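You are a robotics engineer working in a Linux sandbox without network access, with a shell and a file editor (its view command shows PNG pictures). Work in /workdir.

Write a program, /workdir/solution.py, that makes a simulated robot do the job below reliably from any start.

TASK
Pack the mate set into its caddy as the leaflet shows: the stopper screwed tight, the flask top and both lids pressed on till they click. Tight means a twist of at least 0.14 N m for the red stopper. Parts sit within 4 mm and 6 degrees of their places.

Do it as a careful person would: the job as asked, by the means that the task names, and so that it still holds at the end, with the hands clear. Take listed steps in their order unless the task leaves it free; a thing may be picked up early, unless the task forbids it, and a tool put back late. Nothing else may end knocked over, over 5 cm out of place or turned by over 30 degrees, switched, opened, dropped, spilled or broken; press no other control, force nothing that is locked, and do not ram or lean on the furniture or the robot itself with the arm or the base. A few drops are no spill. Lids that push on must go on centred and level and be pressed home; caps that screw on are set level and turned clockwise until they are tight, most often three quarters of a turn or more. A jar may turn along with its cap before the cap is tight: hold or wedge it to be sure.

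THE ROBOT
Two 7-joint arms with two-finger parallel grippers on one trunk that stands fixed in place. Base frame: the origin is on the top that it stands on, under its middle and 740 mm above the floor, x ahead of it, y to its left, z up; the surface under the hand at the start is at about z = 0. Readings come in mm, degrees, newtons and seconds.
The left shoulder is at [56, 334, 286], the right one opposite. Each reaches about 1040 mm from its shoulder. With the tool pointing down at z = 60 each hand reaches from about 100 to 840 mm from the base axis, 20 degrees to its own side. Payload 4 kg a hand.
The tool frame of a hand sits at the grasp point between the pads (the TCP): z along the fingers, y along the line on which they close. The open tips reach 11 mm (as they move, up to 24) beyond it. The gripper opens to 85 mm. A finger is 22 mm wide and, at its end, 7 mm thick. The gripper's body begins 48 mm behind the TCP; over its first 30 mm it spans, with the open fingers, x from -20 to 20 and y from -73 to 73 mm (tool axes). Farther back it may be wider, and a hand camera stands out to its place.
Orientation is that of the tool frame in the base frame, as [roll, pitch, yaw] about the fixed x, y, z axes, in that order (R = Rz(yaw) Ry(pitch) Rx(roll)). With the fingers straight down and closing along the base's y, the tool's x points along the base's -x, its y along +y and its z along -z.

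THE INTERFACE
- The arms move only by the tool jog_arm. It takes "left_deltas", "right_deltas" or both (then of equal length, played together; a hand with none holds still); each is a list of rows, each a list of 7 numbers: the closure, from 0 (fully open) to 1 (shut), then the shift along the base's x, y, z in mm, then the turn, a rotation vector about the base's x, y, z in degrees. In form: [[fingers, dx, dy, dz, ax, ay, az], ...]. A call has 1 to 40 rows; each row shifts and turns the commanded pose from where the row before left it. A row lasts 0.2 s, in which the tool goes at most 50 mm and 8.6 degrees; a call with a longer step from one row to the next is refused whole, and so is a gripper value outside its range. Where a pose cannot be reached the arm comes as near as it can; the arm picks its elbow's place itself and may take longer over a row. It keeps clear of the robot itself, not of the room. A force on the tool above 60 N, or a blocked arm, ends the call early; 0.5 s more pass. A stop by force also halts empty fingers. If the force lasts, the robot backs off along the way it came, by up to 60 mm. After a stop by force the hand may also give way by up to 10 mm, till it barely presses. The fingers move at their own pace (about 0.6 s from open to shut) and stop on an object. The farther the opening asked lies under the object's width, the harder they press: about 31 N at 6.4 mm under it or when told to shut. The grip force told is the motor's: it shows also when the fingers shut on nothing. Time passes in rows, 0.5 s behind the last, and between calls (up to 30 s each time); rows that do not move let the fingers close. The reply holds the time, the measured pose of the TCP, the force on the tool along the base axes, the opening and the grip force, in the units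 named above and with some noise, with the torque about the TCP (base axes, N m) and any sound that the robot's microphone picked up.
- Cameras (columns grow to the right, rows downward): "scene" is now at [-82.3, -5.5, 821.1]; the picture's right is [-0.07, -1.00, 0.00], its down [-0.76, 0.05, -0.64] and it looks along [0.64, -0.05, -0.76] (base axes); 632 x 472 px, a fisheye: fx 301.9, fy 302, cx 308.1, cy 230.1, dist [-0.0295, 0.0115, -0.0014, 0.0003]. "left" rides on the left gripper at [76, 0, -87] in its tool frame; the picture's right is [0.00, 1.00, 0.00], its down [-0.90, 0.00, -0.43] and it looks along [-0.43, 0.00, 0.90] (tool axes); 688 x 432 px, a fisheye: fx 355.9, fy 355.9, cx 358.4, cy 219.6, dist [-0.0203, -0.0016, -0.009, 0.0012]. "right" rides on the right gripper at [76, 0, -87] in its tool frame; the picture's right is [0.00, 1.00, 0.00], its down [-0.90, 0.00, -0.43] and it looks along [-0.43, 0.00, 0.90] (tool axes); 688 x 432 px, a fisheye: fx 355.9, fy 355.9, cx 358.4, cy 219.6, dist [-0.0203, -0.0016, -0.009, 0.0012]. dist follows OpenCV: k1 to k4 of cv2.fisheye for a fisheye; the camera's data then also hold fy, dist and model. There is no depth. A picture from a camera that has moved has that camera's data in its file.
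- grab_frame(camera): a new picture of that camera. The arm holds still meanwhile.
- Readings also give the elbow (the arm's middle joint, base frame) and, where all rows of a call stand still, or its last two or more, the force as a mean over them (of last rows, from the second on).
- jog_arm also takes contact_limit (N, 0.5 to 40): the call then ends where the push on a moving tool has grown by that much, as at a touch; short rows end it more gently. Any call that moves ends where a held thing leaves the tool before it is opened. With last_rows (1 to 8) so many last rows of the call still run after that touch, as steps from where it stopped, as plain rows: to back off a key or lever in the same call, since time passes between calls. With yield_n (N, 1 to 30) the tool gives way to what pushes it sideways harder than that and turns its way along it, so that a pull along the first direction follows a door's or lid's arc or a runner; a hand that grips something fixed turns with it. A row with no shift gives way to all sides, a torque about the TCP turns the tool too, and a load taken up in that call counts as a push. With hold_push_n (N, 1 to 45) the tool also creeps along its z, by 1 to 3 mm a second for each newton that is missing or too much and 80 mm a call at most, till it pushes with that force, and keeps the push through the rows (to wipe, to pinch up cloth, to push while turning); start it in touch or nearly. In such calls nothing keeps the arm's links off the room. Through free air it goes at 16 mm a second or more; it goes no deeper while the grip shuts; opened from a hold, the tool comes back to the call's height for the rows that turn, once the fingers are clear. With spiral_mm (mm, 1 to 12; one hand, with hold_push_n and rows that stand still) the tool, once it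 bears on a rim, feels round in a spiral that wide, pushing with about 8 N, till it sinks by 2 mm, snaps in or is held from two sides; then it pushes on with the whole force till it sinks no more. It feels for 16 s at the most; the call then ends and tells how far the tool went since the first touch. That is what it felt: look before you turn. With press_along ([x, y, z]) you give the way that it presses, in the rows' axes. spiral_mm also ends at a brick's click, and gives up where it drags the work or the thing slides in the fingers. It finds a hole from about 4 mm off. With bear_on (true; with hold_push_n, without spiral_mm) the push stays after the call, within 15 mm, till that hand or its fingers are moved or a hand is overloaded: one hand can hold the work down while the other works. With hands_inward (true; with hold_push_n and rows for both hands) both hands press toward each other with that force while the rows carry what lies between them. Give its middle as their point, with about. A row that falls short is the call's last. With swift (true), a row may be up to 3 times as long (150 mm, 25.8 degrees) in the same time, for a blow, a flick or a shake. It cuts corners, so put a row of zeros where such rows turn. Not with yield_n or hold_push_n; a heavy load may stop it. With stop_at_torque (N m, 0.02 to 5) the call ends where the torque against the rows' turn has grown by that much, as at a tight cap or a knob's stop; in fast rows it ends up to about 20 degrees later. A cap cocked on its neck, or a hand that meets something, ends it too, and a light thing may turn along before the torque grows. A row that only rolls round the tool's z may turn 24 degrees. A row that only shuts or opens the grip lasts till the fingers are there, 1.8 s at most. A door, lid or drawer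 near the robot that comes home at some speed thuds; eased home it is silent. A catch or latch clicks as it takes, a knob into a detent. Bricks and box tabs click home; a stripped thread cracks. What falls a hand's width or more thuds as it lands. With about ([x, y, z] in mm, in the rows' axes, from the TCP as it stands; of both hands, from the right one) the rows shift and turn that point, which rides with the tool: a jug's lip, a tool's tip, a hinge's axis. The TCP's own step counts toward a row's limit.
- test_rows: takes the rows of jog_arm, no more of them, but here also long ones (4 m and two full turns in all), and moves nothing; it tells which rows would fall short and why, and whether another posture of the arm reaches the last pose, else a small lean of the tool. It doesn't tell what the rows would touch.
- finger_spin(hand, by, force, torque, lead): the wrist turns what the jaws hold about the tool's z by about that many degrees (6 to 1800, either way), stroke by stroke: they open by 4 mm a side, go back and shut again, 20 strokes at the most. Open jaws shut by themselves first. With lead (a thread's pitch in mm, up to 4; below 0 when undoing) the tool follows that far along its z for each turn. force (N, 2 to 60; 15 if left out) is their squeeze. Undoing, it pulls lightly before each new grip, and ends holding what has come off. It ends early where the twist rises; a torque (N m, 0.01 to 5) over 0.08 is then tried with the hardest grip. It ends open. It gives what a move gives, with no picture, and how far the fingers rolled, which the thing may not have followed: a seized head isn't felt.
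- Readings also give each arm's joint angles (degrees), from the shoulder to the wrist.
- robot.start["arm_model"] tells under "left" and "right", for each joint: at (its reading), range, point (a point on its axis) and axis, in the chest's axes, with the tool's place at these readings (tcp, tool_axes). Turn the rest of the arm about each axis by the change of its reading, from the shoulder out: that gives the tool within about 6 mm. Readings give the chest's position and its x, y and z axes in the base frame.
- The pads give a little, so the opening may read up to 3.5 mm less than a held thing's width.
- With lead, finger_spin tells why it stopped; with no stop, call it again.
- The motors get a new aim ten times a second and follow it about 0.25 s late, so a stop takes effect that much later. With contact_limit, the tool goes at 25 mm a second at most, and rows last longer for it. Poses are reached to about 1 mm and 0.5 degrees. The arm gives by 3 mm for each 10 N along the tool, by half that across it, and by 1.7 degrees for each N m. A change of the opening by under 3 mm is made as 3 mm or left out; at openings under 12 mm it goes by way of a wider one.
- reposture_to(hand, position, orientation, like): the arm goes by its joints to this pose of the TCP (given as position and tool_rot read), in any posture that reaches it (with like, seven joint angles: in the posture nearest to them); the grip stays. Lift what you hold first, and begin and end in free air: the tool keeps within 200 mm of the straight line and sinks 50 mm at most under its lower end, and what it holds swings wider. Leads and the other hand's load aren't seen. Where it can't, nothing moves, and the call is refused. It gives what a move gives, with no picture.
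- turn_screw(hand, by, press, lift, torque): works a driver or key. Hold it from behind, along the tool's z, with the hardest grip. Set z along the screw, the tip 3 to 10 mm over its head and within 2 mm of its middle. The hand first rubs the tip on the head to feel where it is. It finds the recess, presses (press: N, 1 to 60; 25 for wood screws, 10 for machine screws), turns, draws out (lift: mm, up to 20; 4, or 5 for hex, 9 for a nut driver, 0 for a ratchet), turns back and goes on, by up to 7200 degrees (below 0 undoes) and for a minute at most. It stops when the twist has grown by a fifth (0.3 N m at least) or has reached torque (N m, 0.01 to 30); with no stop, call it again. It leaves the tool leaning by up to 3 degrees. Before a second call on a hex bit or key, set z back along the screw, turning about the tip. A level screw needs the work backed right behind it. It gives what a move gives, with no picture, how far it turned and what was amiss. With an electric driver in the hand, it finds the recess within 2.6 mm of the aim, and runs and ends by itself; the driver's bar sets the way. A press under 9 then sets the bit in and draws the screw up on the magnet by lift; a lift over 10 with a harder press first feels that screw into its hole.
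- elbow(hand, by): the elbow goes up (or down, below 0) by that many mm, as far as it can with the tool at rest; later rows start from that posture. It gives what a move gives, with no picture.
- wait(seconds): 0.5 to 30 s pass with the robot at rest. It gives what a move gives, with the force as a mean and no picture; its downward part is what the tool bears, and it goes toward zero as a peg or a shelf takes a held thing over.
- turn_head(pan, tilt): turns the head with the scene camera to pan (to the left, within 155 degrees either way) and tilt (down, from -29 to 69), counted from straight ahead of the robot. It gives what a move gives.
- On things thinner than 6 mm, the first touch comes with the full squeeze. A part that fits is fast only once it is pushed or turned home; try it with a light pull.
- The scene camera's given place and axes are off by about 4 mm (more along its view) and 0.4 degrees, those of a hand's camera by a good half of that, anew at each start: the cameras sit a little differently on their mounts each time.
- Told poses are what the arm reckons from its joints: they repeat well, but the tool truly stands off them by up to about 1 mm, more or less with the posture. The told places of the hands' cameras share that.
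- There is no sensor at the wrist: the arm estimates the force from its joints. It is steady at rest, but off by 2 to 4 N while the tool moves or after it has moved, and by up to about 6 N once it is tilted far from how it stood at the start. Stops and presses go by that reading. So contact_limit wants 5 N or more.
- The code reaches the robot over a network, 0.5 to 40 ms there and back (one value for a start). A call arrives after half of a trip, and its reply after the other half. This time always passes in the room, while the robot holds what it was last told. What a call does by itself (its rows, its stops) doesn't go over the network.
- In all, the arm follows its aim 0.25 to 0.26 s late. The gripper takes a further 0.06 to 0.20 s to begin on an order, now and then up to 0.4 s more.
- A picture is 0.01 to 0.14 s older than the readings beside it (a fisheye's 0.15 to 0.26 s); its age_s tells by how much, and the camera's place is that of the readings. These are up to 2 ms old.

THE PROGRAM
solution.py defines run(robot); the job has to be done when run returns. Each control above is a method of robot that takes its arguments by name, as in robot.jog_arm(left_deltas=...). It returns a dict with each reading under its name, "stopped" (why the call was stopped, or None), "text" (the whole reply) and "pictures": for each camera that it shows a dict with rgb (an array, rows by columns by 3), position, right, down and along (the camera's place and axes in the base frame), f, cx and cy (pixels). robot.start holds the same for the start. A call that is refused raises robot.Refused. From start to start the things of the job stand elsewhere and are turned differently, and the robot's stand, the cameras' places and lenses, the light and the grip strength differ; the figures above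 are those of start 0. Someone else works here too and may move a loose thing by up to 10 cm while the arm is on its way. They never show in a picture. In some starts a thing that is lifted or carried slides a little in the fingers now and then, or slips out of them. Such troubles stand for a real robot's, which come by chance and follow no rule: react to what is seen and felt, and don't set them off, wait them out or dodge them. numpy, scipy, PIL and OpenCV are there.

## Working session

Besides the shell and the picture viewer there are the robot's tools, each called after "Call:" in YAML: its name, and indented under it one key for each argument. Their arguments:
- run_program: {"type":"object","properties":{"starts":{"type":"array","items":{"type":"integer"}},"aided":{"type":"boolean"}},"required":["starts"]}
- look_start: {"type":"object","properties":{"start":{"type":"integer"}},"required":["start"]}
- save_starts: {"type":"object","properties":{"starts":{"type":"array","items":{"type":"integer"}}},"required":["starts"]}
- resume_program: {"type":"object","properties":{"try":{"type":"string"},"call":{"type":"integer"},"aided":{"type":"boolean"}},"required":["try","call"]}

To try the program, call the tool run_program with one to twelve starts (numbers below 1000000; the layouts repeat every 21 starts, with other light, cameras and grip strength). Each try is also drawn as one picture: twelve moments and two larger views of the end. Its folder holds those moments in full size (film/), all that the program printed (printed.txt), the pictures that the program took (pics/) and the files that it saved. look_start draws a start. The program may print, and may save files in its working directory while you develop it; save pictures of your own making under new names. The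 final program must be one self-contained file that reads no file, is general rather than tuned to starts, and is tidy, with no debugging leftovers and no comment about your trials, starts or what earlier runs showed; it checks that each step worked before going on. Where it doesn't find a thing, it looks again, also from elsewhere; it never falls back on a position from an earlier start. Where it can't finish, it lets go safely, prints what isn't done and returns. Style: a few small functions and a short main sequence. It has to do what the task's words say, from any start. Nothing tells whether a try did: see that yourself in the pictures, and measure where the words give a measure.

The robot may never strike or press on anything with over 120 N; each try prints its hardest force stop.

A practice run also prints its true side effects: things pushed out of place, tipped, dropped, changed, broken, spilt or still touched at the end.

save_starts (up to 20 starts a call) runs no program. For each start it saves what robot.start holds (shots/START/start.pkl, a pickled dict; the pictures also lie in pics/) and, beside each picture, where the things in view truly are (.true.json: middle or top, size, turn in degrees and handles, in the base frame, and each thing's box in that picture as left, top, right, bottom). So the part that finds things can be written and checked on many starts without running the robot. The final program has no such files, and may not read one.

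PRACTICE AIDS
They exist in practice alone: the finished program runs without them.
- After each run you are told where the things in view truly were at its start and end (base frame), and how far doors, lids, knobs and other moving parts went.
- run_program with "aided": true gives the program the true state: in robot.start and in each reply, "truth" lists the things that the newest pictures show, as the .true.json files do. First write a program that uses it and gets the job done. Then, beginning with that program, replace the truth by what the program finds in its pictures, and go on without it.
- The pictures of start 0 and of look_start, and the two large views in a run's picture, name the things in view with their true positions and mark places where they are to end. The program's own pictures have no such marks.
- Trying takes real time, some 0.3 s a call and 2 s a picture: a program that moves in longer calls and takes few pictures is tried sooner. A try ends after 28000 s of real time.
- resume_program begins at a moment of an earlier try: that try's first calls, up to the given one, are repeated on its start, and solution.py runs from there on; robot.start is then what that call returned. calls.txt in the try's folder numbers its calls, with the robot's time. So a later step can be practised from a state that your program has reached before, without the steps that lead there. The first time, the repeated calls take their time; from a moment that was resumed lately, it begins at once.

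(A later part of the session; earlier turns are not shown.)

```bash
cd /workdir; cat src/g_motion.py src/i_plan.py
```

```text
# ---------------------------------------------------------------- moving an arm

POLE = [rod((0, 0, 0), (0, 0, 130), 50), rod((-15, 0, 100), (-40, 0, 760), 40), rod((-70, 0, 740), (-70, 0, 880), 80),
        Solid(pose((-300, 0, 450)), (280, 10, 450))]
REST = np.array([-60.0, -5, 0, 100, 0, 75])
LIMB_MARGIN, TRAVEL_MARGIN, LEAST_BEND = 12.0, 20.0, 14.0


class Setback(Exception):
    """A step didn't work, and may be tried afresh."""


def approach(heading, lean, roll, back):
    """Tool poses that point at the origin from so far back, leaning from upright towards a heading."""
    return turn(2, heading) @ turn(1, lean + 180) @ turn(2, roll) @ pose(-np.multiply.outer(back, UP))


def leg(a, b):
    """Postures close together from one to another."""
    return np.linspace(a, b, 3 + int(np.abs(b - a).sum() / 3))


class Arm(Linkage):
    def __init__(self, cell, side):
        super().__init__(cell.robot.start, side)
        self.cell, self.side, self.mount, self.balance = cell, side, CAMERA, Balance()
        self.closure, self.load, self.grip, self.gripped, self.chances = 0.0, None, None, 0.0, 0

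    def read(self, what):
        return np.array(self.cell.reply[f"{self.side}_{what}"], float)

    @property
    def joints(self):
        return self.read("joint angles")

    @property
    def at(self):
        return pose(self.read("position"), Rotation.from_euler("xyz", self.read("tool_rot"), degrees=True).as_matrix())

    @property
    def other(self):
        return next(arm for arm in self.cell.arms if arm is not self)

    def solids(self, joints=None):
        elbow, wrist, tool = self.frames(self.joints if joints is None else joints)
        return [rod(self.shoulder * (1, 1, 0), self.shoulder, 5, 55), rod(self.shoulder, elbow, 5, 70),
                rod(elbow, wrist, 5, 60), rod(wrist, apply(tool, [(0, 0, -150)])[0], 5, 45),
                Solid(tool @ pose((0, 0, -45)), (18, 68, 58), 5), Solid(tool @ pose((60, 0, -125)), (32, 44, 40), 8)]

    def balls(self):
        centres, radii, _ = self.limb_balls(self.joints)
        hand, column = hand_balls(self.read("width")), np.linspace(self.shoulder * (1, 1, 0), self.shoulder, 6)
        return np.c_[np.r_[centres, column, apply(self.at, hand[:, :3])], np.r_[radii, [48] * 6, hand[:, 3]]]

    def limb_room(self, joints, solids):
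        centres, radii, _ = self.limb_balls(joints)
        room = np.minimum(clearance(centres[..., 1:, :], radii[1:], solids),
                          clearance(centres[..., 12:, :], radii[12:], self.solids()[:1]))
        return np.minimum(room - LIMB_MARGIN, (centres[..., 0] + 260).min(-1))

    def hand_room(self, tools, balls, solids, table=0.0):
        return clearance(apply(tools, balls[:, :3]), balls[:, 3], solids + self.solids()[:1], table)

    def obstacles(self, *without):
        return self.cell.solids(*without) + POLE + self.other.solids()

    def room(self, joints):
        """The free air round the arm in each posture, and round its load even if that slides."""
        balls, solids, tools = hand_balls(self.read("width")), self.obstacles(), self.frames(joints)[2]
        room = np.minimum(self.limb_room(joints, solids) + LIMB_MARGIN / 2, self.hand_room(tools, balls, solids, BOARD))
        for slid in (0, 30) if self.load else ():
            room = np.minimum(room, self.hand_room(shifted(tools, -UP * slid), self.load.balls(self.grip), solids, BOARD))
        return room

    def postures(self, paths, solids):
        """For each path of tool poses, the handiest posture at each of its poses, and a cost (inf: none)."""
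        joints = self.solve(paths[:, None], TWISTS[:, None])
        slack, bent = self.slack(joints).min(-1), joints[..., 5].min(-1)
        smooth = np.abs(np.diff(joints, axis=-2, prepend=joints[..., :1, :])).max((-1, -2)) < 45
        usable = (slack > 6) & smooth & (bent > LEAST_BEND)
        room = np.full(slack.shape, -1.0)
        room[usable] = self.limb_room(joints[usable], solids).min(-1)
        effort = np.abs(joints[..., 0, :] - self.joints) @ (1, 1, 1, 1, 0.7, 0.7, 0.7)
        cost = (effort / 250 + np.abs(TWISTS) / 100 + shortfall(slack, 25) / 12 + shortfall(room, 35) / 15
                + shortfall(bent, 30) / 10 + shortfall(100, joints[..., 0, 0]) / 25)
        cost = np.where(room > 0, cost, np.inf)
        best = np.arange(len(paths)), cost.argmin(1)
        return joints[best], cost[best]

    def flaws(self, joints, ends):
        """A cost for each posture on a way between two ends: for passing close to things, and for tilting the load."""
        joints = np.r_[ends, joints]
        tools, room = self.frames(joints)[2], self.room(joints)
        wanted = np.minimum(TRAVEL_MARGIN, (room[:2] - 1.5 + 0.15 * norm(tools[:, None, :3, 3] - tools[:2, :3, 3])).min(1))
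        tilts = angle((tools @ self.grip)[:, :3, 2], UP) if self.load else 0 * room
        oddness = np.c_[-joints[:, 1], -joints[:, 5], tools[:, 2, 3] / 10]
        usual = (oddness <= np.maximum((35, -LEAST_BEND, 60), oddness[:2].max(0) + 3)).all(1)
        cost = shortfall(room, wanted) + shortfall(tilts[:2].max() + 30, tilts) / 10
        return np.where(usual & (room >= np.minimum(wanted - 3, 8)), cost, np.inf)[2:]

    def overhead(self, ends):
        """Postures that hold the tool at various heights over the line between two ends."""
        plain = np.linspace(*ends, 5)
        tools = self.frames(plain)[2]
        chord = pose(np.linspace(tools[0, :3, 3], tools[-1, :3, 3], 5), tools[:, :3, :3])
        lifts = np.multiply.outer([0, 25, 50, 80, 120, 170, 230, 300], UP)
        found = self.solve(shifted(np.r_[tools, chord[1:-1]][:, None], lifts), np.r_[plain, plain[1:-1]][:, 2:3])
        return found[self.slack(found) > 3]

    def explore(self, ends):
        """The postures of some way between two ends, found by growing a tree of free moves from each."""
        def grow(tree, target):
            branch = min(tree, key=lambda branch: norm(branch[-1] - target))
            line = leg(branch[-1], target)
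            free = np.isfinite(np.r_[self.flaws(line, ends), np.inf]).argmin()
            if free == len(line) or free > 5:
                tree.append(branch + [line[-1 if free == len(line) else free - 3]])
            return free == len(line)

        dice, trees = np.random.default_rng(0), [[[end]] for end in ends]
        for _ in range(400):
            joints = trees[0][int(len(trees[0]) * dice.random() ** 0.5)][-1]
            stirs = dice.normal(0, 1, (20, 7)) * (70, 70, 70, 12, 12, 25, 15) * dice.uniform(0.3, 1.3)
            targets = self.solve(self.frames(joints)[2] @ nudge(stirs), joints[2] * 0.8 + stirs[:, 6])
            targets = targets[self.slack(targets) > 3]
            targets = targets[np.isfinite(self.flaws(targets, ends))]
            if len(targets):
                grow(trees[0], targets[np.argmax(cKDTree([branch[-1] for branch in trees[0]]).query(targets)[0].clip(0, 60))])
            if grow(trees[1], trees[0][-1][-1]):
                return np.array(trees[0][-1] + trees[1][-1][:-1])
            trees.reverse()
        return ends

    def shortest(self, ends, stops):
        """The shortest way between two ends, by some of the stops, that runs well clear; None if none is found."""
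        stops, checked = np.r_[ends, stops], set()
        spans, flaws = stops[:, None] - stops, self.flaws(stops, ends)
        efforts = 1.5 + np.abs(spans).max(-1) / 18 + (norm(spans) / 90) ** 2
        costs = efforts + np.maximum.outer(flaws, flaws)
        for _ in range(200):
            totals, onward = dijkstra(np.where(np.isfinite(costs), costs, 0), indices=1, return_predecessors=True)
            if not np.isfinite(totals[0]):
                break
            way = [0]
            while way[-1] != 1:
                way.append(onward[way[-1]])
            fresh = set(zip(way, way[1:])) - checked
            if not fresh:
                return stops[way]
            checked |= fresh
            for a, b in fresh:
                costs[a, b] = costs[b, a] = efforts[a, b] + self.flaws(leg(stops[a], stops[b]), ends).max()
        return None

    def route(self, goal):
        ends = np.array([self.joints, goal])
        way = self.shortest(ends, self.overhead(ends))
        return self.shortest(ends, self.explore(ends)) if way is None else way

    def hop(self, joints, tool):
        """Goes to a nearby posture by the joints or, where the robot won't, by rows along the same curve."""
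        try:
            self.do("reposture_to", hand=self.side, position=tool[:3, 3].tolist(), like=joints.tolist(),
                    orientation=Rotation.from_matrix(tool[:3, :3]).as_euler("xyz", degrees=True).tolist())
        except self.cell.robot.Refused:
            curve = np.r_[[self.at], self.frames(np.linspace(self.joints, joints, 36)[1:-1])[2], [tool]]
            self.jog([step_between(a, b) for a, b in zip(curve, curve[1:])] + [np.zeros(6)])
        if self.cell.reply["stopped"] or norm((self.at - tool)[:3, 3]) > 15 or np.abs(self.joints - joints).max() > 45:
            raise Setback(f"the {self.side} arm didn't get where it was sent")

    def travel(self, goal, tool=None):
        """Goes to a posture; False if there is no way."""
        way = self.route(goal)
        if way is None:
            return False
        stops = np.vstack([np.linspace(a, b, 2 + int(np.abs(b - a).max() / (50 if self.load else 70)))[1:]
                           for a, b in zip(way, way[1:])])
        for stop in stops[:-1]:
            self.hop(stop, self.frames(stop)[2])
        self.hop(goal, self.frames(goal)[2] if tool is None else tool)
        return True

    def go(self, paths, costs, keep_off=()):
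        """Goes to the start of the best of these paths, and tells which it is."""
        usable = np.flatnonzero(np.isfinite(costs))
        joints, effort = self.postures(paths[usable], self.obstacles() + list(keep_off))
        total = costs[usable] + effort
        total[np.isfinite(total)] += np.where(self.room(joints[np.isfinite(total), 0]) < 3, np.inf, 0)
        for _ in range(min(3, len(total))):
            best = total.argmin()
            if np.isfinite(total[best]) and self.travel(joints[best, 0], paths[usable[best], 0]):
                return usable[best]
            total += 4 * np.exp(-np.nan_to_num(norm(joints[:, 0] - joints[best, 0])) / 80)
            total[best] = np.inf
        raise Setback(f"the {self.side} arm finds no way")

    def park(self):
        if np.abs(self.joints[:6] - REST).max() > 12:
            self.travel(np.r_[REST, np.clip(self.joints[6], -150, 150)])

    def do(self, control, **arguments):
        reply = self.cell.reply = getattr(self.cell.robot, control)(**arguments)
        self.cell.snapped |= "snap" in str(reply.get("heard"))
        if self.load and self.read("width") < self.gripped / 2:
            part, self.load = self.load, None
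            part.place, part.lost = self.at @ self.grip, True
            raise Setback(f"the {part.name} slipped out of the fingers")
        return reply

    def jog(self, rows, **options):
        rows = [[self.closure, *map(float, row)] for row in rows]
        return self.do("jog_arm", **{f"{self.side}_deltas": rows}, **options)

    def slide(self, goal, step=20.0, **options):
        """Moves the tool straight to a pose."""
        whole = step_between(self.at, goal)
        count = int(min(38, 1 + max(norm(whole[:3]) / step, norm(whole[3:]) / 5)))
        return self.jog([whole / count] * count + [np.zeros(6)], **options)

    def feel(self, shift, force=8):
        """Moves the tool slowly until it touches; True if it did."""
        count = 1 + int(norm(shift) / 4)
        return bool(self.jog([np.r_[shift / count, 0, 0, 0]] * count, contact_limit=force)["stopped"])

    def fingers(self, width):
        self.closure = float(np.clip(1 - width / OPEN, 0, 1))
        return self.jog([np.zeros(6)] * 3)

    def look(self):
        self.do("wait", seconds=0.5)
        picture, self.cell.last = self.cell.robot.grab_frame(camera=self.side)["pictures"][self.side], self
        axes = Rotation.from_matrix(np.c_[picture["right"], picture["down"], picture["along"]]).as_matrix()
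        tool = pose(self.read("position"), axes @ CAMERA[:3, :3].T)
        view = View(picture, tool @ self.mount, self.cell.robot_balls(), tool)
        view.gains = self.balance.gains(view, FLOOR_PLAN[self.cell.region()][::9])
        return view

    def look_at(self, target, distance, prefer, *without):
        """Looks at a point from a free spot about so far off; prefer gives a cost for camera poses."""
        heading, lean, roll, extra = grid(range(0, 360, 45), (3, 20, 35, 50), range(0, 360, 60), (0, 50, 120))
        tools = pose(target) @ approach(heading, lean, roll, distance + extra)
        cameras = tools @ self.mount
        sights = target + unit(cameras[:, None, :3, 3] - target) * np.arange(25, distance + 80, 12)[:, None]
        room = self.hand_room(tools, hand_balls(self.read("width")), self.obstacles(), BOARD)
        costs = extra / 70 + lean / 40 + shortfall(clearance(sights, 0, self.obstacles(*without)), 15) / 5 + prefer(cameras)
        self.go(tools[:, None], np.where(room > TRAVEL_MARGIN, costs, np.inf))
        return self.look()


# ---------------------------------------------------------------- choosing grasps

SPINS, DETOURS = turn(2, np.arange(0, 360, 15)), (3.5, 5, 7)
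Grasp = namedtuple("Grasp", "cost tool width kind play", defaults=[18])


def spare_seats(cell, part):
    """Places on the bare table, near the caddy, in which a part may be set down: standing, or else lying."""
    spots = FLOOR_PLAN[cell.bare > 25 + part.height / 3]
    spots = spots[clearance(spots[:, None] + UP * 30, 0, cell.solids(part) + POLE, -100) > 55]
    ease = np.minimum(*(np.abs(norm(spots - arm.shoulder) - 580) for arm in cell.arms)) + norm(spots - cell.caddy.middle) / 2
    standing, lying = [], []
    while len(standing) < 4 and np.isfinite(ease).any():
        spot = spots[ease.argmin()]
        ease[norm(spots - spot) < 130] = np.inf
        standing.append(pose(spot))
        for arm in cell.arms:
            place = upright(spot + UP * part.radius, (arm.shoulder - spot) * (1, 1, 0))
            lying.append(place @ pose(-UP * part.height / 2))
    return [Seat(None, place, 0) for place in standing[:4 * (not part.thin)]], [Seat(None, place, 0) for place in lying]


def foot_in_sight(part, tool, width):
    """The share of a held part's foot ring that the hand's camera sees."""
    camera, hand, ring = tool @ CAMERA, hand_balls(width), circle(part.profile[0, 0], 5)[0]
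    local = apply(np.linalg.inv(camera), ring)
    seen = part.shows(ring, camera[:3, 3]) & (np.abs(local[:, 1]) < 0.62 * local[:, 2])
    return np.mean(seen & unblocked(local, np.c_[apply(np.linalg.inv(CAMERA), hand[:, :3]), hand[:, 3]]))


def holds(part, bands, depths, leans):
    """Ways to shut the fingers across a part between pairs of heights, in its own frame."""
    for low, high in bands:
        width = 2 * part.radius_at((low + high) / 2 + 1)
        tip, hand = tip_reach(width), hand_balls(width + 2)
        heights = np.linspace(low + 5, high - 3, 3 + int((high - low) / 18))
        height, depth, lean, roll = grid(heights, depths, leans, (0, 180))
        tools = pose(np.outer(height, UP)) @ approach(0, lean, roll, tip - depth)
        line = apply(np.linalg.inv(tools), np.outer(np.linspace(low, high, 90), UP))
        on_pads = (np.abs(line[..., 0]) < 10.5) & (np.abs(line[..., 2] - tip + 19) < 18.5)
        contact = on_pads.mean(1) * (high - low)
        deepest = np.where(on_pads, tip - line[..., 2], 0).max(1)
        gaps = part.gap(apply(tools, hand[:, :3])) - hand[:, 3]
        cost = 14 / (contact + 1) + shortfall(deepest, 12) / 5 + shortfall(gaps[:, hand[:, 2] < -45].min(1), 8) / 4
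        usable = (contact > 6) & (deepest > width / 7) & (gaps.min(1) > 0.4) & ((lean > 0) | (roll == 0))
        for k in np.flatnonzero(usable):
            yield Grasp(cost[k], tools[k], width, (part.name, lean[k], roll[k])), height[k], lean[k]


def grasps(part, leans=(0, 12, 25, 37, 50, 62, 75, 88)):
    """Ways to hold a part so that it can be carried and seated, the best first."""
    heaviness = np.sin(np.radians(max(angle(part.place[:3, 2], UP), 10))) * part.radius / 500
    found = [grasp._replace(cost=grasp.cost + lean / 35 + abs(height - part.height / 2) * heaviness
                            + 4 * shortfall(foot_in_sight(part, grasp.tool, grasp.width), 0.3))
             for grasp, height, lean in holds(part, part.bands, (4, 10, 17), leans)]
    return sorted(found, key=lambda grasp: grasp.cost)


def nips(part):
    """Ways to take a part only to draw it over the table: by any straight stretch of it, or end to end."""
    stretches = [(a[1], b[1]) for a, b in zip(part.profile, part.profile[1:]) if abs(b[0] - a[0]) < 1 and b[1] - a[1] > 9]
    found = [grasp for grasp, _, _ in holds(part, stretches, (7, 11), (50, 70, 90, 110, 130))]
    for roll in (90, 270) if part.height < OPEN - 20 else ():
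        tool = approach(0, 90, roll, tip_reach(part.height) + part.profile[[0, -1], 0].min() - 16)
        found.append(Grasp(1.0, shifted(tool, UP * part.height / 2), part.height, (part.name, 90, roll)))
    found = [grasp._replace(tool=turn(2, spin) @ grasp.tool, play=12) for grasp in found for spin in (0, 5, 10)]
    return sorted(found, key=lambda grasp: grasp.cost)


def room_cost(room):
    return np.where(room > 1, shortfall(room, 12) / 3, np.inf)


def backed(tools, distance):
    return tools @ pose(-UP * distance)


def pick_paths(arm, part, grasp, solids):
    """Paths (before, at and over the part) for each way round it, and their costs."""
    tools = part.place @ SPINS @ grasp.tool
    table = np.clip(part.lowest(part.place), 0, BOARD) - 2 * part.thin
    opened = arm.hand_room(backed(tools[:, None], np.array([[0], [25], [50], [75]])), hand_balls(grasp.width + grasp.play), solids, table)
    shut = arm.hand_room(shifted(tools[:, None], UP * [[0], [25], [50]]), hand_balls(grasp.width), solids, table)
    paths = np.stack([backed(tools, 75), tools, shifted(tools, UP * 50)], 1)
    return paths, room_cost(np.minimum(opened.min(1), shut.min(1)))


def put_paths(arm, part, grip, width, seat, solids):
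    """Paths (over the seat, at it and away from it) for each way round it, and their costs."""
    tools = seat.place @ SPINS @ np.linalg.inv(grip)
    heights = seat.entry + np.arange(50, 250, 20)
    load = part.balls(np.eye(4))
    clear = clearance(apply(shifted(seat.place, np.outer(heights, UP)), load[:, :3]), load[:, 3], solids) > 45
    over = heights[clear.argmax()]
    shut = arm.hand_room(shifted(tools[:, None], np.outer(np.linspace(0, over, 6), UP)), hand_balls(width), solids)
    opened = arm.hand_room(backed(tools[:, None], np.array([[0], [25], [50], [75]])), hand_balls(width + 12), solids)
    paths = np.stack([shifted(tools, UP * over), tools, backed(tools, 75)], 1)
    return paths, room_cost(np.minimum(opened.min(1), shut.min(1)))


def least_cost(arm, paths, costs, solids):
    usable = np.isfinite(costs)
    return (costs[usable] + arm.postures(paths[usable], solids)[1]).min() if usable.any() else np.inf


def best_move(cell, part, seats, arms, ready, least):
    """The arm, grasp and seat by which a part is moved most easily, and the cost; None unless it is under least.

    Without seats, the part is only to be nipped and drawn nearer.
    """
    best, solids = None, cell.solids(part) + POLE
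    for grasp, arm in product(nips(part) if seats is None else grasps(part), arms):
        around = solids + arm.other.solids(np.r_[REST, 0])
        cost = grasp.cost + 1.2 * cell.tried[arm, grasp.kind] + 0.8 * cell.tried[arm, part] + 1.8 * (ready is arm.other)
        cost += least_cost(arm, *pick_paths(arm, part, grasp, around), around) if cost + 1.2 < least else np.inf
        for seat in (seats or [None] * (seats is None)) if cost + 0.6 < least else ():
            putting = seat and put_paths(arm, part, np.linalg.inv(grasp.tool), grasp.width, seat, around)
            total = cost + (least_cost(arm, *putting, around) if seat else 0)
            best, least = ((arm, grasp, seat), total) if total < least else (best, least)
    return best, least


def plan_move(cell, part, arms, ready=None):
    """The best move to a part's seat or, where that is awkward, to a place from which it will be easier."""
    best, least = best_move(cell, part, [seat_of(cell, part)], arms, ready, 20)
    far = min(norm(part.middle - arm.shoulder) for arm in cell.arms) > 800
    for seats, detour in zip((*spare_seats(cell, part), None), DETOURS[:2 + far]) if least > 7.5 else ():
        other, cost = best_move(cell, part, seats, arms, ready, least - detour)
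        best, least = (other, cost + detour) if other else (best, least)
    return best
```

```bash
cd /workdir; cat src/h_cell.py
```

```text
# ---------------------------------------------------------------- knowing where things are

PRESENT, LIKELY, FOUND, CONVINCING = 0.45, 0.33, 0.45, 0.22
SEARCH_ORDER = ("stopper", "green lid", "flask", "green tin", "gourd", "white lid", "white tin", "flask top", "brush", "straw")
Seat = namedtuple("Seat", "host place entry")
Measure = namedtuple("Measure", "merit place correction")
FIT_INTO = {"stopper": ("flask", 161, 4), "flask top": ("flask", 141, 42),
            "green lid": ("green tin", 91, 9), "white lid": ("white tin", 76, 9)}


class Missing(Setback):
    """A thing isn't where it was thought to be, and has to be looked for."""

    def __init__(self, thing):
        super().__init__(f"the {thing.name} isn't where it was")
        thing.lost, thing.missed = True, (*thing.missed, thing.middle)


class Cell:
    """The robot, and all that it knows about its table."""

    def __init__(self, robot):
        self.robot, self.reply, self.last = robot, robot.start, None
        self.arms = [Arm(self, "left"), Arm(self, "right")]
        self.caddy, self.leaflet, self.cloth = Caddy(), Leaflet(), Cloth()
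        self.parts = {part.name: part for part in make_parts()}
        self.clutter, self.table, self.bare = [Solid(pose(), (2000, 2000, 270))], None, None
        self.tried, self.snapped, self.screwed = Counter(), False, 0.0

    def things(self, *without):
        without += tuple(arm.load for arm in self.arms)
        return [thing for thing in (self.cloth, self.leaflet, self.caddy, *self.parts.values())
                if thing.place is not None and not thing.lost and thing not in without]

    def solids(self, *without):
        return self.clutter + [solid for thing in self.things(*without) for solid in thing.solids()]

    def robot_balls(self):
        return np.vstack([np.linspace((0, 0, 40, 52), (-35, 0, 640, 40), 14)] + [arm.balls() for arm in self.arms])

    def region(self, around=UP, reach=np.inf):
        """The cells of the floor plan that lie on the table, within the arms' reach and so near to a point."""
        reached = np.min([norm(FLOOR_PLAN - arm.shoulder) for arm in self.arms], 0) < 1100
        return (self.table.distance(FLOOR_PLAN) < 0) & reached & (norm((FLOOR_PLAN - around)[..., :2]) < reach)

    def settle(self, thing, place):
        """Takes a new place for a thing; what is packed goes along with the caddy."""
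        for part in self.parts.values():
            if thing is self.caddy and part.packed:
                part.place = place @ np.linalg.inv(thing.place) @ part.place
        thing.place, thing.lost = place, False


def seat_of(cell, part):
    """What takes a part, the pose in which it comes to rest there, and how far above that it goes in."""
    if part.name in Caddy.POCKETS:
        return Seat(cell.caddy, cell.caddy.place @ pose((*Caddy.POCKETS[part.name][:2], 12)), 34)
    host, height, entry = FIT_INTO[part.name]
    return Seat(cell.parts[host], cell.parts[host].place @ pose(UP * height), entry)


def measure_caddy(cell, views, host=None, hiding=()):
    """Measures the caddy, which is about where it was, and a part in it, as far as they show."""
    caddy, solids = cell.caddy, cell.solids(cell.caddy) + list(hiding)
    showing = [view for view in views if view.sees(apply(caddy.place, caddy.outline(None)[0]), solids).mean() > 0.12]
    if showing:
        place, share, _ = fit(caddy, caddy.place, showing, (3, 3, 1.5, 0.1, 0.1, 1.5), solids)
        if share < PRESENT:
            raise Missing(caddy)
        cell.settle(caddy, place)
    if isinstance(host, Part):
        give = (1, 1, 0.7, 0.7, 0.7, 0) if showing else (2.5, 2.5, 1, 0.5, 0.5, 0)
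        place, share, _ = fit(host, host.place, views, give, cell.solids(host) + list(hiding))
        host.place = place if share > PRESENT else host.place


def in_seat(cell, part):
    offset = np.linalg.inv(seat_of(cell, part).place) @ part.place
    return angle(offset[:3, 2], UP) < 6 and norm(offset[:2, 3]) < 4 and offset[2, 3] < 4


def sits(cell, part, views):
    """Whether the views show a part in its seat; if so, it counts as packed."""
    part.packed = False
    if norm((part.place - seat_of(cell, part).place)[:2, 3]) > 25:
        return False
    measure_caddy(cell, views)
    place, share, _ = fit(part, seat_of(cell, part).place, views, (1.5, 1.5, 2, 3, 3, 0), cell.solids(part))
    for view in views:
        view.mask([])
    if share > PRESENT and evidence(part, place[None], views)[0] > LIKELY:
        part.place = place
        part.packed = in_seat(cell, part)
    return part.packed


def sweep(cell, region, depth, views):
    """Adds views from above till each cell of a region has been in sight about so many times."""
    spots = FLOOR_PLAN[::6, ::6][region[::6, ::6]] + UP * 30
    kernel = np.exp(-(norm(spots[:, None] - spots) / 220) ** 2)
    kernel /= kernel.sum(1).max()
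    hope = np.ones(len(spots))

    def need():
        sights = np.zeros(len(spots))
        for view in views:
            view.mask([thing for thing in [cell.leaflet] if thing.place is not None])
            sights += view.look_up(0, view.project(spots))[1] * np.minimum(1, 500 / norm(view.local(spots))) ** 2
        return np.minimum(shortfall(sights, depth), 1) * hope

    def gain(cameras):
        x, y, z = np.moveaxis(apply(np.linalg.inv(cameras), spots), -1, 0)
        covered = ((np.abs(x) < 1.1 * z) & (np.abs(y + 0.22 * z) < 0.38 * z) & (z < 600)) @ wanted
        return -3 * covered / (covered.max() + 1e-6)

    for arm in sorted((arm for arm in cell.arms if not arm.load), key=lambda arm: norm(spots.mean(0) - arm.at[:3, 3])):
        own = norm(spots - arm.shoulder) < (np.inf if arm.other.load else norm(spots - arm.other.shoulder) + 60)
        for _ in range(8):
            wanted = need()
            worth = own * (kernel @ wanted)
            if worth.max() < 0.22:
                break
            best = np.argmax(np.where(worth > 0.22, worth - norm(spots - arm.at[:3, 3]) / 1200, -9))
            hope *= 1 - 0.5 * kernel[best] / kernel[best].max()
            arm.other.park()
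            with suppress(Setback):
                views.append(arm.look_at(spots[best], 310, gain))
    return views


def find_stand(cell):
    """A box round the block in which the straw and the brush stand."""
    straw, brush = (cell.parts[name].place[:3, 3] * (1, 1, 0) for name in ("straw", "brush"))
    heading = np.degrees(np.arctan2(*(straw - brush)[1::-1]))
    return [Solid(pose((straw + brush) / 2) @ turn(2, heading), (52, 14, 38))] if norm(straw - brush) < 80 else []


def look_from_head(cell):
    cell.robot.turn_head(pan=0, tilt=58)
    cell.robot.wait(seconds=0.5)
    picture = cell.robot.grab_frame(camera="scene")["pictures"]["scene"]
    axes = np.c_[picture["right"], picture["down"], picture["along"]]
    view = View(picture, pose(picture["position"], axes), cell.robot_balls())
    view.gains = Balance().gains(view, FLOOR_PLAN[norm(FLOOR_PLAN - (330, 0, 0)) < 330][::9])
    return view


def survey(cell):
    """Finds the table, and on it the cloth, the leaflet, the caddy and every part."""
    for arm in cell.arms:
        arm.slide(shifted(arm.at, UP * shortfall(arm.at[2, 3], 325)), 30)
    for arm in cell.arms:
        arm.park()
    views = [look_from_head(cell)]
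    cell.table = find_table(views[0])
    sweep(cell, cell.region(), 1.3, views)
    cell.leaflet.place = search(cell.leaflet, views, cell.region(), [])[0][0]
    sweep(cell, cell.region() & (cell.leaflet.solids()[1].distance(FLOOR_PLAN) > 0), 2.0, views)
    cell.cloth = find_cloth(cell.table.distance(FLOOR_PLAN) < 0, views)
    for thing in (cell.leaflet, cell.caddy, *(cell.parts[name] for name in SEARCH_ORDER)):
        thing.place = search(thing, views, cell.region(), cell.things(thing))[0][0]
    for view in views:
        view.mask(cell.things())
    bare = paint_plan("table", cell.region(), 0, views) > 0.4
    cell.clutter, cell.bare = find_stand(cell), cv2.distanceTransform(np.uint8(bare), cv2.DIST_L2, 3) * PITCH


def identify(cell, thing, views, mount_give=0.0):
    """Measures a thing in close views, at its last place or near it; gives the camera's correction."""
    def measured(guess):
        place, share, correction = fit(thing, guess, views, give, cell.solids(thing), mount_give=mount_give)
        return Measure(share * score(thing, place[None], views, tops)[0], place, correction)

    others, give = cell.things(thing), np.array([5, 5, 0.7, 0.1, 0.1, 3])
    tops, guesses = relief(others), [*search(thing, views, cell.region(thing.middle, 140), others)[0][:3], thing.place]
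    if isinstance(thing, Part):
        flip, give = pose(UP * thing.height) @ turn(1, 180), np.array([5, 5, 5, 10, 10, 10])
        guesses += [guess @ flip for guess in (guesses[0], thing.place) if 60 < angle(guess[:3, 2], UP) < 120]
    best = max(map(measured, guesses), key=lambda measure: measure.merit)
    for stir in np.random.default_rng(0).normal(0, 2.5, (6, 6)) * (give > 2):
        pivot = pose(apply(best.place, [UP * thing.height / 2])[0])
        other = measured(pivot @ nudge(stir) @ np.linalg.inv(pivot) @ best.place)
        best = other if other.merit > 1.04 * best.merit else best
    if best.merit < CONVINCING:
        raise Missing(thing)
    cell.settle(thing, best.place)
    return best.correction


def find_again(cell, thing):
    """Looks for a lost thing near its last place and then all over, with doubts about places where it wasn't."""
    views = []
    for arm in cell.arms:
        if not arm.load:
            arm.fingers(OPEN)
    for region in (cell.region(thing.middle, 260), cell.region()):
        places, scores = search(thing, sweep(cell, region, 2.0, views), region, cell.things(thing))
        middles = apply(places, [UP * thing.height / 2])
        scores *= 0.75 ** (norm(middles - np.reshape(thing.missed, (-1, 3))) < 35).sum(1)
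        if scores.max() > FOUND:
            break
    cell.settle(thing, places[scores.argmax()])


def look_round(arm, thing, count):
    """Close views of a thing, from different sides and with the hand turned different ways."""
    distance, views = 150 if thing is arm.cell.caddy else 70 + thing.height / 2, []

    def from_elsewhere(cameras):
        apart = [angle(cameras[:, :3, 3] - thing.middle, view.place[:3, 3] - thing.middle) for view in views]
        turned = [angle(cameras[:, :3, 0], view.place[:3, 0]) for view in views]
        return shortfall(np.min(apart, 0), 40) / 6 + (count > 2) * shortfall(np.min(turned, 0), 80) / 20 if views else 0

    arm.other.park()
    arm.fingers(OPEN)
    for _ in range(count):
        views.append(arm.look_at(thing.middle, distance, from_elsewhere, thing))
    return views


def inspect(arm, part):
    """Measures a part from two sides, and gives the views."""
    for _ in range(2):
        target, views = part.middle, look_round(arm, part, 2)
        if sits(arm.cell, part, views):
            break
        identify(arm.cell, part, views)
        part.packed = in_seat(arm.cell, part)
        if norm(part.middle - target) < 45:
            break
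    return views


def calibrate(arm):
    """Learns how the hand's camera truly sits, from views of the caddy."""
    views = look_round(arm, arm.cell.caddy, 3)
    arm.mount = arm.mount @ identify(arm.cell, arm.cell.caddy, views, mount_give=(2, 2, 2, 0.3, 0.3, 0.3))
```

```bash
cd /workdir; cat src/j_steps.py; cat devwrap.py; cat ed.py
```

```text
# ---------------------------------------------------------------- the steps

TRIES, PRESS = 8, 49.0
ORDER = ("flask", "stopper", "flask top", "white tin", "green tin", "green lid", "white lid", "gourd", "straw", "brush")


def measure_grip(arm, view, grasped):
    """Finds the load between the fingers, as it was grasped unless it has clearly slid; gives the share met."""
    part = arm.load
    starts = [grasped] + [pose(-slid * view.tool[2, :3]) @ arm.grip for slid in range(0, min(45, int(part.height * 0.6)), 6)]
    starts += [turn(1, tilt) @ arm.grip for tilt in (-16, -8, 8, 16)]
    gives = [(1.5, 0.4, 1, 0.4, 2, 0)] + [(3, 0.5, 5, 0.5, 6, 0)] * (len(starts) - 1)
    fits = [fit(part, view.tool @ start, [view], give, arm.cell.solids(), view.tool) for start, give in zip(starts, gives)]
    best = np.argmax([share + 0.05 * (number == 0) for number, (_, share, _) in enumerate(fits)])
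    arm.grip = np.linalg.inv(view.tool) @ fits[best][0]
    return fits[best][1]


def reach_for(arm, part, grasp, views, keep_off=()):
    """Shuts the fingers on a part, after a last look at it."""
    cell = arm.cell
    arm.fingers(min(OPEN, grasp.width + grasp.play))
    paths, costs = pick_paths(arm, part, grasp, arm.obstacles(part) + list(keep_off))
    tool = np.linalg.inv(part.place) @ paths[arm.go(paths, costs, keep_off), 1]
    views = [*views, arm.look()]
    if part.packed:
        measure_caddy(cell, views)
    give = (1, 1, 0.7, 0.7, 0.7, 0) if part.packed else (3, 3, 3, 5, 5, 5)
    place, share, _ = fit(part, part.place, views, give, cell.solids(part))
    if share < PRESENT:
        raise Setback(f"the {part.name} isn't where it was")
    cell.settle(part, place)
    arm.slide(backed(place @ tool, 50))
    arm.slide(place @ tool, 8, contact_limit=12)
    if norm((arm.at - place @ tool)[:3, 3]) > 5:
        raise Setback(f"the hand met something on its way to the {part.name}")
    arm.fingers(0)
    if abs(arm.read("width") - grasp.width) > 4:
        raise Setback(f"the fingers didn't close on the {part.name}")


def pick(arm, part, grasp, views):
    arm.cell.tried[arm, grasp.kind] += 1
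    reach_for(arm, part, grasp, views)
    grip = np.linalg.inv(arm.at) @ part.place
    touch = np.linalg.inv(grasp.tool)[:3, 3] @ grip[:3, 2]
    squared = upright(grip[:3, 3] - touch * grip[:3, 2], grip[:3, 2] * (1, 0, 1)) @ pose(UP * touch)
    squared[1, 3] = 0
    arm.load, arm.grip, arm.gripped, part.packed = part, squared, arm.read("width"), False
    arm.cell.snapped, arm.cell.screwed = False, 0.0
    arm.slide(shifted(arm.at, UP * 50), 12)
    measure_grip(arm, arm.look(), arm.grip)


def draw_nearer(arm, part, grasp, views):
    """Nips a part that lies too far off for a sound grip, and draws it over the table where there is room."""
    arm.cell.tried[arm, grasp.kind] += 1
    reach_for(arm, part, grasp, views)
    grip, solids = np.linalg.inv(arm.at) @ part.place, arm.obstacles(part)
    arm.slide(shifted(arm.at, UP * 12), 6)
    heading, length = grid(range(-60, 61, 15), (40, 70, 100))
    pulls = turn(2, heading)[:, :3, :3] @ unit((arm.shoulder - part.middle) * (1, 1, 0)) * length[:, None]
    tools = shifted(arm.at, pulls[:, None] * np.linspace(0.2, 1, 5)[:, None])
    room = arm.hand_room(tools, np.r_[hand_balls(grasp.width + grasp.play), part.balls(grip)], solids, -100).min(1)
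    room = np.minimum(room, arm.limb_room(arm.solve(tools, arm.joints[2]), solids).min(1))
    gain = np.where(room > 5, length * np.cos(np.radians(heading)) - 3 * shortfall(room, 20), -np.inf)
    if np.isfinite(gain).any():
        arm.slide(tools[gain.argmax(), -1], 8, contact_limit=10)
    arm.feel(-UP * 11, 6)
    part.place = arm.at @ grip
    let_go(arm)


def over(arm, seat, gap):
    """The tool's pose, turned as little as may be, with which the load hangs so far over a seat."""
    tools = shifted(seat.place, UP * (seat.entry + gap)) @ turn(2, np.arange(0, 360, 0.5)) @ np.linalg.inv(arm.grip)
    return tools[np.argmax((tools[:, :3, :3] * arm.at[:3, :3]).sum((1, 2)))]


def line_up(arm):
    """Brings the load just over its seat, looking at both on the way down."""
    cell, part, views, grasped = arm.cell, arm.load, [], arm.grip
    for gap in (35, 8):
        arm.slide(over(arm, seat_of(cell, part), gap), 15)
        views.append(arm.look())
        if measure_grip(arm, views[-1], grasped) < PRESENT:
            raise Setback(f"the {part.name} has shifted in the fingers")
        measure_caddy(cell, views, seat_of(cell, part).host, part.solids(views[-1].tool @ arm.grip))
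    arm.slide(over(arm, seat_of(cell, part), 3), 15)


def lower(arm, seat):
    """Lets the load down into its seat, feeling round for the way in if it lands on the rim; True if it is in."""
    def short():
        return (arm.at @ arm.grip)[2, 3] - seat.place[2, 3]

    allowed = min(seat.entry - 1, 5 + 5 * (seat.host is arm.cell.caddy))
    arm.feel(-UP * (short() + 8))
    if short() > allowed:
        measure_grip(arm, arm.look(), arm.grip)
    if short() > allowed:
        arm.jog([np.zeros(6)] * 3, hold_push_n=10, spiral_mm=5, press_along=[0, 0, -1])
        arm.feel(-UP * (short() + 4))
    return short() <= allowed


def let_go(arm):
    part, arm.load = arm.load, None
    if part:
        part.place = arm.at @ arm.grip
    arm.fingers(min(OPEN, arm.read("width") + 12))
    arm.slide(backed(arm.at, 75), 15)


def carry(arm, seat):
    arm.other.park()
    arm.go(*put_paths(arm, arm.load, arm.grip, arm.gripped, seat, arm.obstacles()))


def set_aside(arm):
    """Sets the load down in the handiest spare place on the bare table."""
    part, solids = arm.load, arm.obstacles()
    options = [(detour + least_cost(arm, *put_paths(arm, part, arm.grip, arm.gripped, seat, solids), solids), seat)
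               for seats, detour in zip(spare_seats(arm.cell, part), DETOURS) for seat in seats]
    if not options:
        raise Setback(f"there is no room to set the {part.name} down")
    seat = min(options, key=lambda option: option[0])[1]
    carry(arm, seat)
    measure_grip(arm, arm.look(), arm.grip)
    arm.slide(over(arm, seat, 20), 15)
    arm.feel(-UP * 35, 6)
    let_go(arm)


def insert(arm):
    """Puts the load into its own seat, and sees that it sits there."""
    cell, part = arm.cell, arm.load
    arm.chances -= 1
    carry(arm, seat_of(cell, part))
    line_up(arm)
    if not lower(arm, seat_of(cell, part)):
        raise Setback(f"the {part.name} doesn't go in")
    let_go(arm)
    if not sits(cell, part, [arm.look()]):
        raise Setback(f"the {part.name} doesn't seem to sit right")


def put(arm):
    """Puts the load into its seat while there is a chance of that, else aside."""
    if arm.chances:
        insert(arm)
    else:
        set_aside(arm)


def move(cell, part):
    """Takes a part a step nearer to its seat, with the arm that suits best."""
    choice, seen = plan_move(cell, part, cell.arms), {}
    arm = choice[0] if choice else min(cell.arms, key=lambda arm: norm(arm.shoulder - part.middle))
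    while arm not in seen:
        cell.tried[arm, part] += 1
        seen[arm] = inspect(arm, part)
        if part.packed:
            return
        choice = plan_move(cell, part, [arm] if len(seen) > 1 else cell.arms, arm)
        if not choice:
            raise Setback(f"no grasp brings the {part.name} to its place")
        arm, grasp, seat = choice
    if seat:
        arm.chances = 3 if seat.host else 0
        pick(arm, part, grasp, seen[arm])
        put(arm)
    else:
        draw_nearer(arm, part, grasp, seen[arm])


def top_paths(arm, part, width, depth, leans, solids):
    """Paths down on to a part's top, for finger tips that go so deep, and their costs."""
    heading, lean, roll = grid(range(0, 360, 30), leans, range(0, 360, 30))
    wanted = (lean > 0) | (heading == 0)
    tools = pose(apply(part.place, [UP * part.height])[0]) @ approach(heading, lean, roll, tip_reach(width) - depth)[wanted]
    paths = np.stack([shifted(tools, UP * 60), tools], 1)
    return paths, room_cost(arm.hand_room(paths, hand_balls(width), solids).min(1)) + lean[wanted] / 10


def press(cell, part):
    """Presses a cap home with the shut fingers, till it clicks."""
    def paths_for(arm):
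        return top_paths(arm, part, 0, 0, (0, 10, 20), cell.solids(part, seat_of(cell, part).host) + POLE)

    arm = min(cell.arms, key=lambda arm: least_cost(arm, *paths_for(arm), cell.solids() + POLE) - 2 * (arm is cell.last))
    arm.other.park()
    arm.fingers(0)
    paths, costs = paths_for(arm)
    arm.slide(shifted(paths[arm.go(paths, costs), 1], UP * 8))
    free, push = arm.read("wrist_force")[2], 0.0
    arm.feel(-UP * 16)
    for _ in range(14):
        missing = (PRESS / 2 if cell.snapped else PRESS) - push
        if missing < 0:
            break
        arm.jog([(0, 0, -min(4, (missing + 5) * 0.4), 0, 0, 0)] + [np.zeros(6)] * 3)
        push = arm.read("wrist_force")[2] - free
    arm.slide(shifted(arm.at, UP * 75))
    cell.tried["press", part] += push > PRESS
    if not cell.snapped and cell.tried["press", part] < 3:
        part.packed = False
        raise Setback(f"the {part.name} didn't click")


def plan_screwing(cell):
    """Which arm turns the stopper, the room that it takes, and the grasp by which the other holds the flask."""
    flask, stopper = cell.parts["flask"], cell.parts["stopper"]
    best, least = None, np.inf
    for turner in cell.arms:
        solids = cell.solids(flask, stopper) + POLE
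        paths, costs = top_paths(turner, stopper, 44, 13, (0,), solids)
        joints, effort = turner.postures(paths, solids)
        way = np.argmin(costs + effort + np.abs(joints[:, 1, 6]) / 200)
        if not np.isfinite(effort[way]):
            continue
        busy = turner.solids(joints[way, 1]) + [rod(*apply(paths[way, 1], [(0, 0, -45), (0, 0, -180)]), 100)]
        for grasp in grasps(flask, (55, 65, 75, 88)):
            holding = pick_paths(turner.other, flask, grasp, solids + busy)
            cost = effort[way] + least_cost(turner.other, *holding, solids + busy) + cell.tried[turner.other, grasp.kind]
            best, least = ((turner, busy, grasp), cost) if cost < least else (best, least)
    return best


def tighten(arm):
    """Turns the stopper till it is tight; backs it out again if it jams too soon."""
    cell = arm.cell
    arm.fingers(0)
    for _ in range(4):
        reply = arm.do("finger_spin", hand=arm.side, by=1300, force=25, torque=0.3, lead=4)
        cell.screwed += abs(reply["fingers rolled"])
        if "torque asked" in str(reply["stopped"]):
            if cell.screwed > 500:
                return True
            arm.do("finger_spin", hand=arm.side, by=-cell.screwed - 30, force=40, lead=-4)
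            cell.screwed = 0.0
            break
    return False


def screw(cell):
    """Holds the flask with one hand and screws the stopper tight with the other."""
    flask, stopper = cell.parts["flask"], cell.parts["stopper"]
    choice = plan_screwing(cell)
    if not choice:
        raise Setback("the flask can't be held while the stopper is turned")
    turner, busy, grasp = choice
    cell.tried[turner.other, grasp.kind] += 1
    turner.park()
    reach_for(turner.other, flask, grasp, [], busy)
    turner.fingers(60)
    paths, costs = top_paths(turner, stopper, 35, 13, (0,), turner.obstacles(stopper))
    tool, before = paths[turner.go(paths, costs), 1], stopper.middle
    stopper.place, share, _ = fit(stopper, stopper.place, [turner.look()], (3, 3, 0.7, 1, 1, 0), cell.solids(stopper))
    if share < PRESENT:
        stopper.packed = False
        raise Setback("the stopper isn't on the flask")
    turner.slide(shifted(tool, stopper.middle - before), 10, contact_limit=12)
    stopper.packed = tighten(turner)
    let_go(turner)
    turner.park()
    let_go(turner.other)
    if not stopper.packed:
        raise Setback("the stopper didn't get tight")
    stopper.place = flask.place @ pose(UP * 152)


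def recover(cell):
    """Draws the hands back after a setback, and looks for what is lost."""
    for arm in cell.arms:
        if arm.load:
            arm.slide(shifted(arm.at, UP * min(50, shortfall(arm.load.lowest(arm.at @ arm.grip), 230))), 12)
        elif arm.room(arm.joints) < TRAVEL_MARGIN:
            let_go(arm)
    for thing in (cell.caddy, *cell.parts.values()):
        if thing.lost:
            find_again(cell, thing)


def pack(cell, part):
    """Brings a part to its seat and makes it fast there."""
    for arm in cell.arms:
        if arm.load:
            put(arm)
    for _ in range(4):
        if not part.packed:
            move(cell, part)
    if not part.packed:
        raise Setback(f"the {part.name} gets no nearer to its place")
    if part.name == "stopper":
        screw(cell)
    elif part.name in FIT_INTO:
        press(cell, part)


def persist(cell, step, *arguments):
    """Does a step, afresh after each setback; False if it never works."""
    for _ in range(TRIES):
        try:
            step(*arguments)
            return True
        except (Setback, cell.robot.Refused) as setback:
            print("Setback:", setback)
            with suppress(Setback, cell.robot.Refused):
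                recover(cell)
    return False


def retire(arm):
    """Lets go of any load where it can't fall, and takes the hand out of the way."""
    if arm.load and not persist(arm.cell, set_aside, arm) and arm.load:
        arm.feel(-UP * 150)
        arm.feel(-UP * 150)
        let_go(arm)
    arm.park()


def run(robot):
    cell, order = Cell(robot), list(ORDER)
    ready = persist(cell, survey, cell) and all(persist(cell, calibrate, arm) for arm in cell.arms)
    while ready and order and persist(cell, pack, cell, cell.parts[order[0]]):
        order.pop(0)
    for arm in cell.arms:
        with suppress(Setback, robot.Refused):
            retire(arm)
    print("Not done: " + ", ".join(order) if order else "The mate set is packed.")


# ======== development wrapper (not part of the program)
import pickle, sys, time, traceback
np.set_printoptions(precision=1, suppress=True, linewidth=220)
_N={'flask':'blue flask','stopper':'red stopper','flask top':'flask top','green tin':'green yerba tin','white tin':'white sugar tin','green lid':'green tin lid','white lid':'white tin lid','gourd':'small gourd','straw':'metal straw','brush':'straw brush','caddy':'mate caddy','leaflet':'mate set leaflet'}
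_S=dict(truth={},clock=0,calls=[],f=None,n=0,pics=0,cell=None,cpu=0.0)
def _log(*a):
    if _S['f']: print(f"{_S['n']:4d} {_S['clock']:6.1f}",*a,file=_S['f'],flush=True)
def _stack():
    f=sys._getframe(2); o=[]
    while f:
        if f.f_code.co_name not in('do','jog','call','persist','run','_run','wrapped','<module>','<genexpr>','<listcomp>','<lambda>'): o.append(f.f_code.co_name)
        if f.f_code.co_name=='_run': break
        f=f.f_back
    return '>'.join(o[::-1][-4:])
class _Spy:
    def __init__(s,robot): s.robot,s.start,s.Refused=robot,robot.start,robot.Refused
    def __getattr__(s,name):
        def call(**kw):
            _S['n']+=1
            if _S['clock']>1900: raise RuntimeError('too long')
            try: r=getattr(s.robot,name)(**kw)
            except s.Refused as e:
                _S['calls'].append((name,kw,str(e))); _log(name,_stack(),'REFUSED',str(e)[:300]); raise
            keep={k:v for k,v in r.items() if k!='pictures'}
            keep['pictures']={k:dict(p,rgb=_S['pics']+i) for i,(k,p) in enumerate((r.get('pictures') or {}).items())}; _S['pics']+=len(keep['pictures'])
            _S['calls'].append((name,kw,keep)); _S['clock']=r.get('clock',_S['clock'])
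            if r.get('pictures'): _S['truth'].update({t['name']:t for t in r.get('truth') or []})
            side=kw.get('hand') or ('left' if 'left_deltas' in kw else 'right' if 'right_deltas' in kw else None)
            t=f"{side[0]} p{np.array(r[side+'_position'])} F{np.array(r[side+'_wrist_force'])} w{r[side+'_width']}" if side else kw.get('camera','')
            if name=='reposture_to': t+=f" q{np.round(r[side+'_joint angles']).astype(int)}"
            _log(name[:6],_stack(),t,*(['STOP',str(r['stopped'])[:260]] if r.get('stopped') else []),*(['HEARD',r['heard']] if r.get('heard') else []))
            if name=='finger_spin' or 'spiral_mm' in kw: _log('TEXT',r['text'][:200],'...',r['text'][-500:].replace('\n',' '))
            return r
        return call
def _vs(thing,place):
    t=_S['truth'].get(_N[thing.name]); m=apply(place,[UP*thing.height/2])[0]; s=f"{m} T{angle(place[:3,2],UP):.0f}"
    return s+(f" err{m-t['centre']} t{t['tilt']}" if t else '')
_O={}
def _wrap(name,tell):
    inner=_O[name]=globals()[name]
    def wrapped(*a,**k):
        t0=time.process_time(); r=inner(*a,**k); s=tell(r,*a,**k)
        if s: _log(f'  {name}',s,f'({time.process_time()-t0:.1f}s)')
        return r
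    globals()[name]=wrapped
def _caller(): return sys._getframe(3).f_code.co_name
_wrap('fit',lambda r,th,p,v,*a,**k: None if _caller() in('identify','measure_grip','measured') else f"{th.name} v{len(v)} share {r[1]:.2f} {_vs(th,r[0])}"+(f" mount {r[2][:3,3]} {Rotation.from_matrix(r[2][:3,:3]).as_rotvec(degrees=True).round(2).tolist()}" if k.get('mount_give') else ''))
_wrap('search',lambda r,th,v,*a: f"{th.name} v{len(v)} {np.round(r[1],2).tolist()} {_vs(th,r[0][0])}")
_wrap('identify',lambda r,c,th,v,**k: f"{th.name} {_vs(th,th.place)} share {_O['fit'](th,th.place,v,(1,1,1,1,1,1),c.solids(th),**k)[1]:.2f} like {score(th,th.place[None],v,relief(c.things(th)))[0]:.2f}"+(f" mount {r[:3,3]} {Rotation.from_matrix(r[:3,:3]).as_rotvec(degrees=True).round(2).tolist()}" if k else ''))
_wrap('sits',lambda r,c,th,v: f"{th.name} {r} like {evidence(th,th.place[None],v)[0]:.2f} off {(np.linalg.inv(seat_of(c,th).place)@th.place)[:3,3]}" if hasattr(v[0],'free') else None)
def _world(r,c):
    if 'logname' not in _S: pickle.dump(dict(bare=c.bare,table=c.table.place,clutter=[(s.place,s.half) for s in c.clutter+c.cloth.solids()],cloth=c.cloth.low,places={t.name:t.place for t in c.things()}),open('world.pkl','wb'))
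    return ' '.join(f"clutter {s.place[:2,3]} {s.half}" for s in c.clutter+c.cloth.solids())+f" table {c.table.place[:2,3]}"
_wrap('survey',_world)
_wrap('measure_grip',lambda r,arm,v,g: f"{arm.load.name} share {r:.2f} grip {arm.grip[:3,3]} was {g[:3,3]} tilted {angle(arm.grip[:3,2],g[:3,2]):.1f} {_vs(arm.load,v.tool@arm.grip)}")
_wrap('plan_move',lambda r,c,p,*a: f"{p.name} "+(f"{r[0].side} {tuple(map(int,r[1].kind[1:]))} h{r[1].tool[2,3]:.0f} cost {r[1].cost:.1f} {'DRAW' if r[2] is None else 'SPARE '+str(r[2].place[:3,3]) if r[2].host is None else ''}" if r else 'NONE'))
_wrap('plan_screwing',lambda r,c: f"turner {r[0].side} {tuple(map(int,r[2].kind[1:]))} h{r[2].tool[2,3]:.0f}" if r else 'NONE')
def _setback(self,*a): Exception.__init__(self,*a); _log('SETBACK',*a)
Setback.__init__=_setback
_run0=run
TRIES=5
def _run(robot):
    _S['f']=open(_S.get('logname','log.txt'),'w'); t0=time.time()
    import threading, os
    def bark():
        _log('WATCHDOG'); print('WATCHDOG',flush=True); pickle.dump((start,_S['calls']),open('calls.pkl','wb')); os._exit(3)
    dog=threading.Timer(6000,bark); dog.daemon=True; dog.start(); cv2.setNumThreads(1)
    try:
        import ctypes
            for n in ('openblas_set_num_threads','openblas_set_num_threads64_','scipy_openblas_set_num_threads64_'):
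                with suppress(AttributeError): getattr(ctypes.CDLL(l),n)(1)
    except Exception: pass
    start={k:v for k,v in robot.start.items() if k!='pictures'}
    try: _run0(_Spy(robot))
    except Exception: _log(traceback.format_exc()); print(traceback.format_exc()[-700:])
    finally:
        if 'logname' not in _S: pickle.dump((start,_S['calls']),open('calls.pkl','wb'))
        print(f"clock {_S['clock']:.0f} real {time.time()-t0:.0f} cpu {time.process_time():.0f} calls {_S['n']} pics {_S['pics']} MB {__import__('resource').getrusage(0).ru_maxrss//1024}"); dog.cancel()
run=_run
def sub(f,a,b):
    f=f if '.' in f else __import__('glob').glob(f'/workdir/src/{f}_*.py')[0]
    s=open(f).read(); assert s.count(a)==1,(f,a,s.count(a)); open(f,'w').write(s.replace(a,b))
def redo(f,name,new):
    """replaces a whole function or method"""
    import re
    f=__import__('glob').glob(f'/workdir/src/{f}_*.py')[0]; L=open(f).read().split('\n')
    hit=[i for i,l in enumerate(L) if re.match(rf' *(def|class) {name}\b',l)]; assert len(hit)==1,(name,hit)
    i=hit[0]; ind=len(L[i])-len(L[i].lstrip()); j=i+1
    while j<len(L) and (not L[j].strip() or len(L[j])-len(L[j].lstrip())>ind): j+=1
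    while not L[j-1].strip(): j-=1
    if new.strip(): L[i:j]=new.strip('\n').split('\n')
    else: L[i:j+2-(ind>0)]=[]
    open(f,'w').write('\n'.join(L))
```

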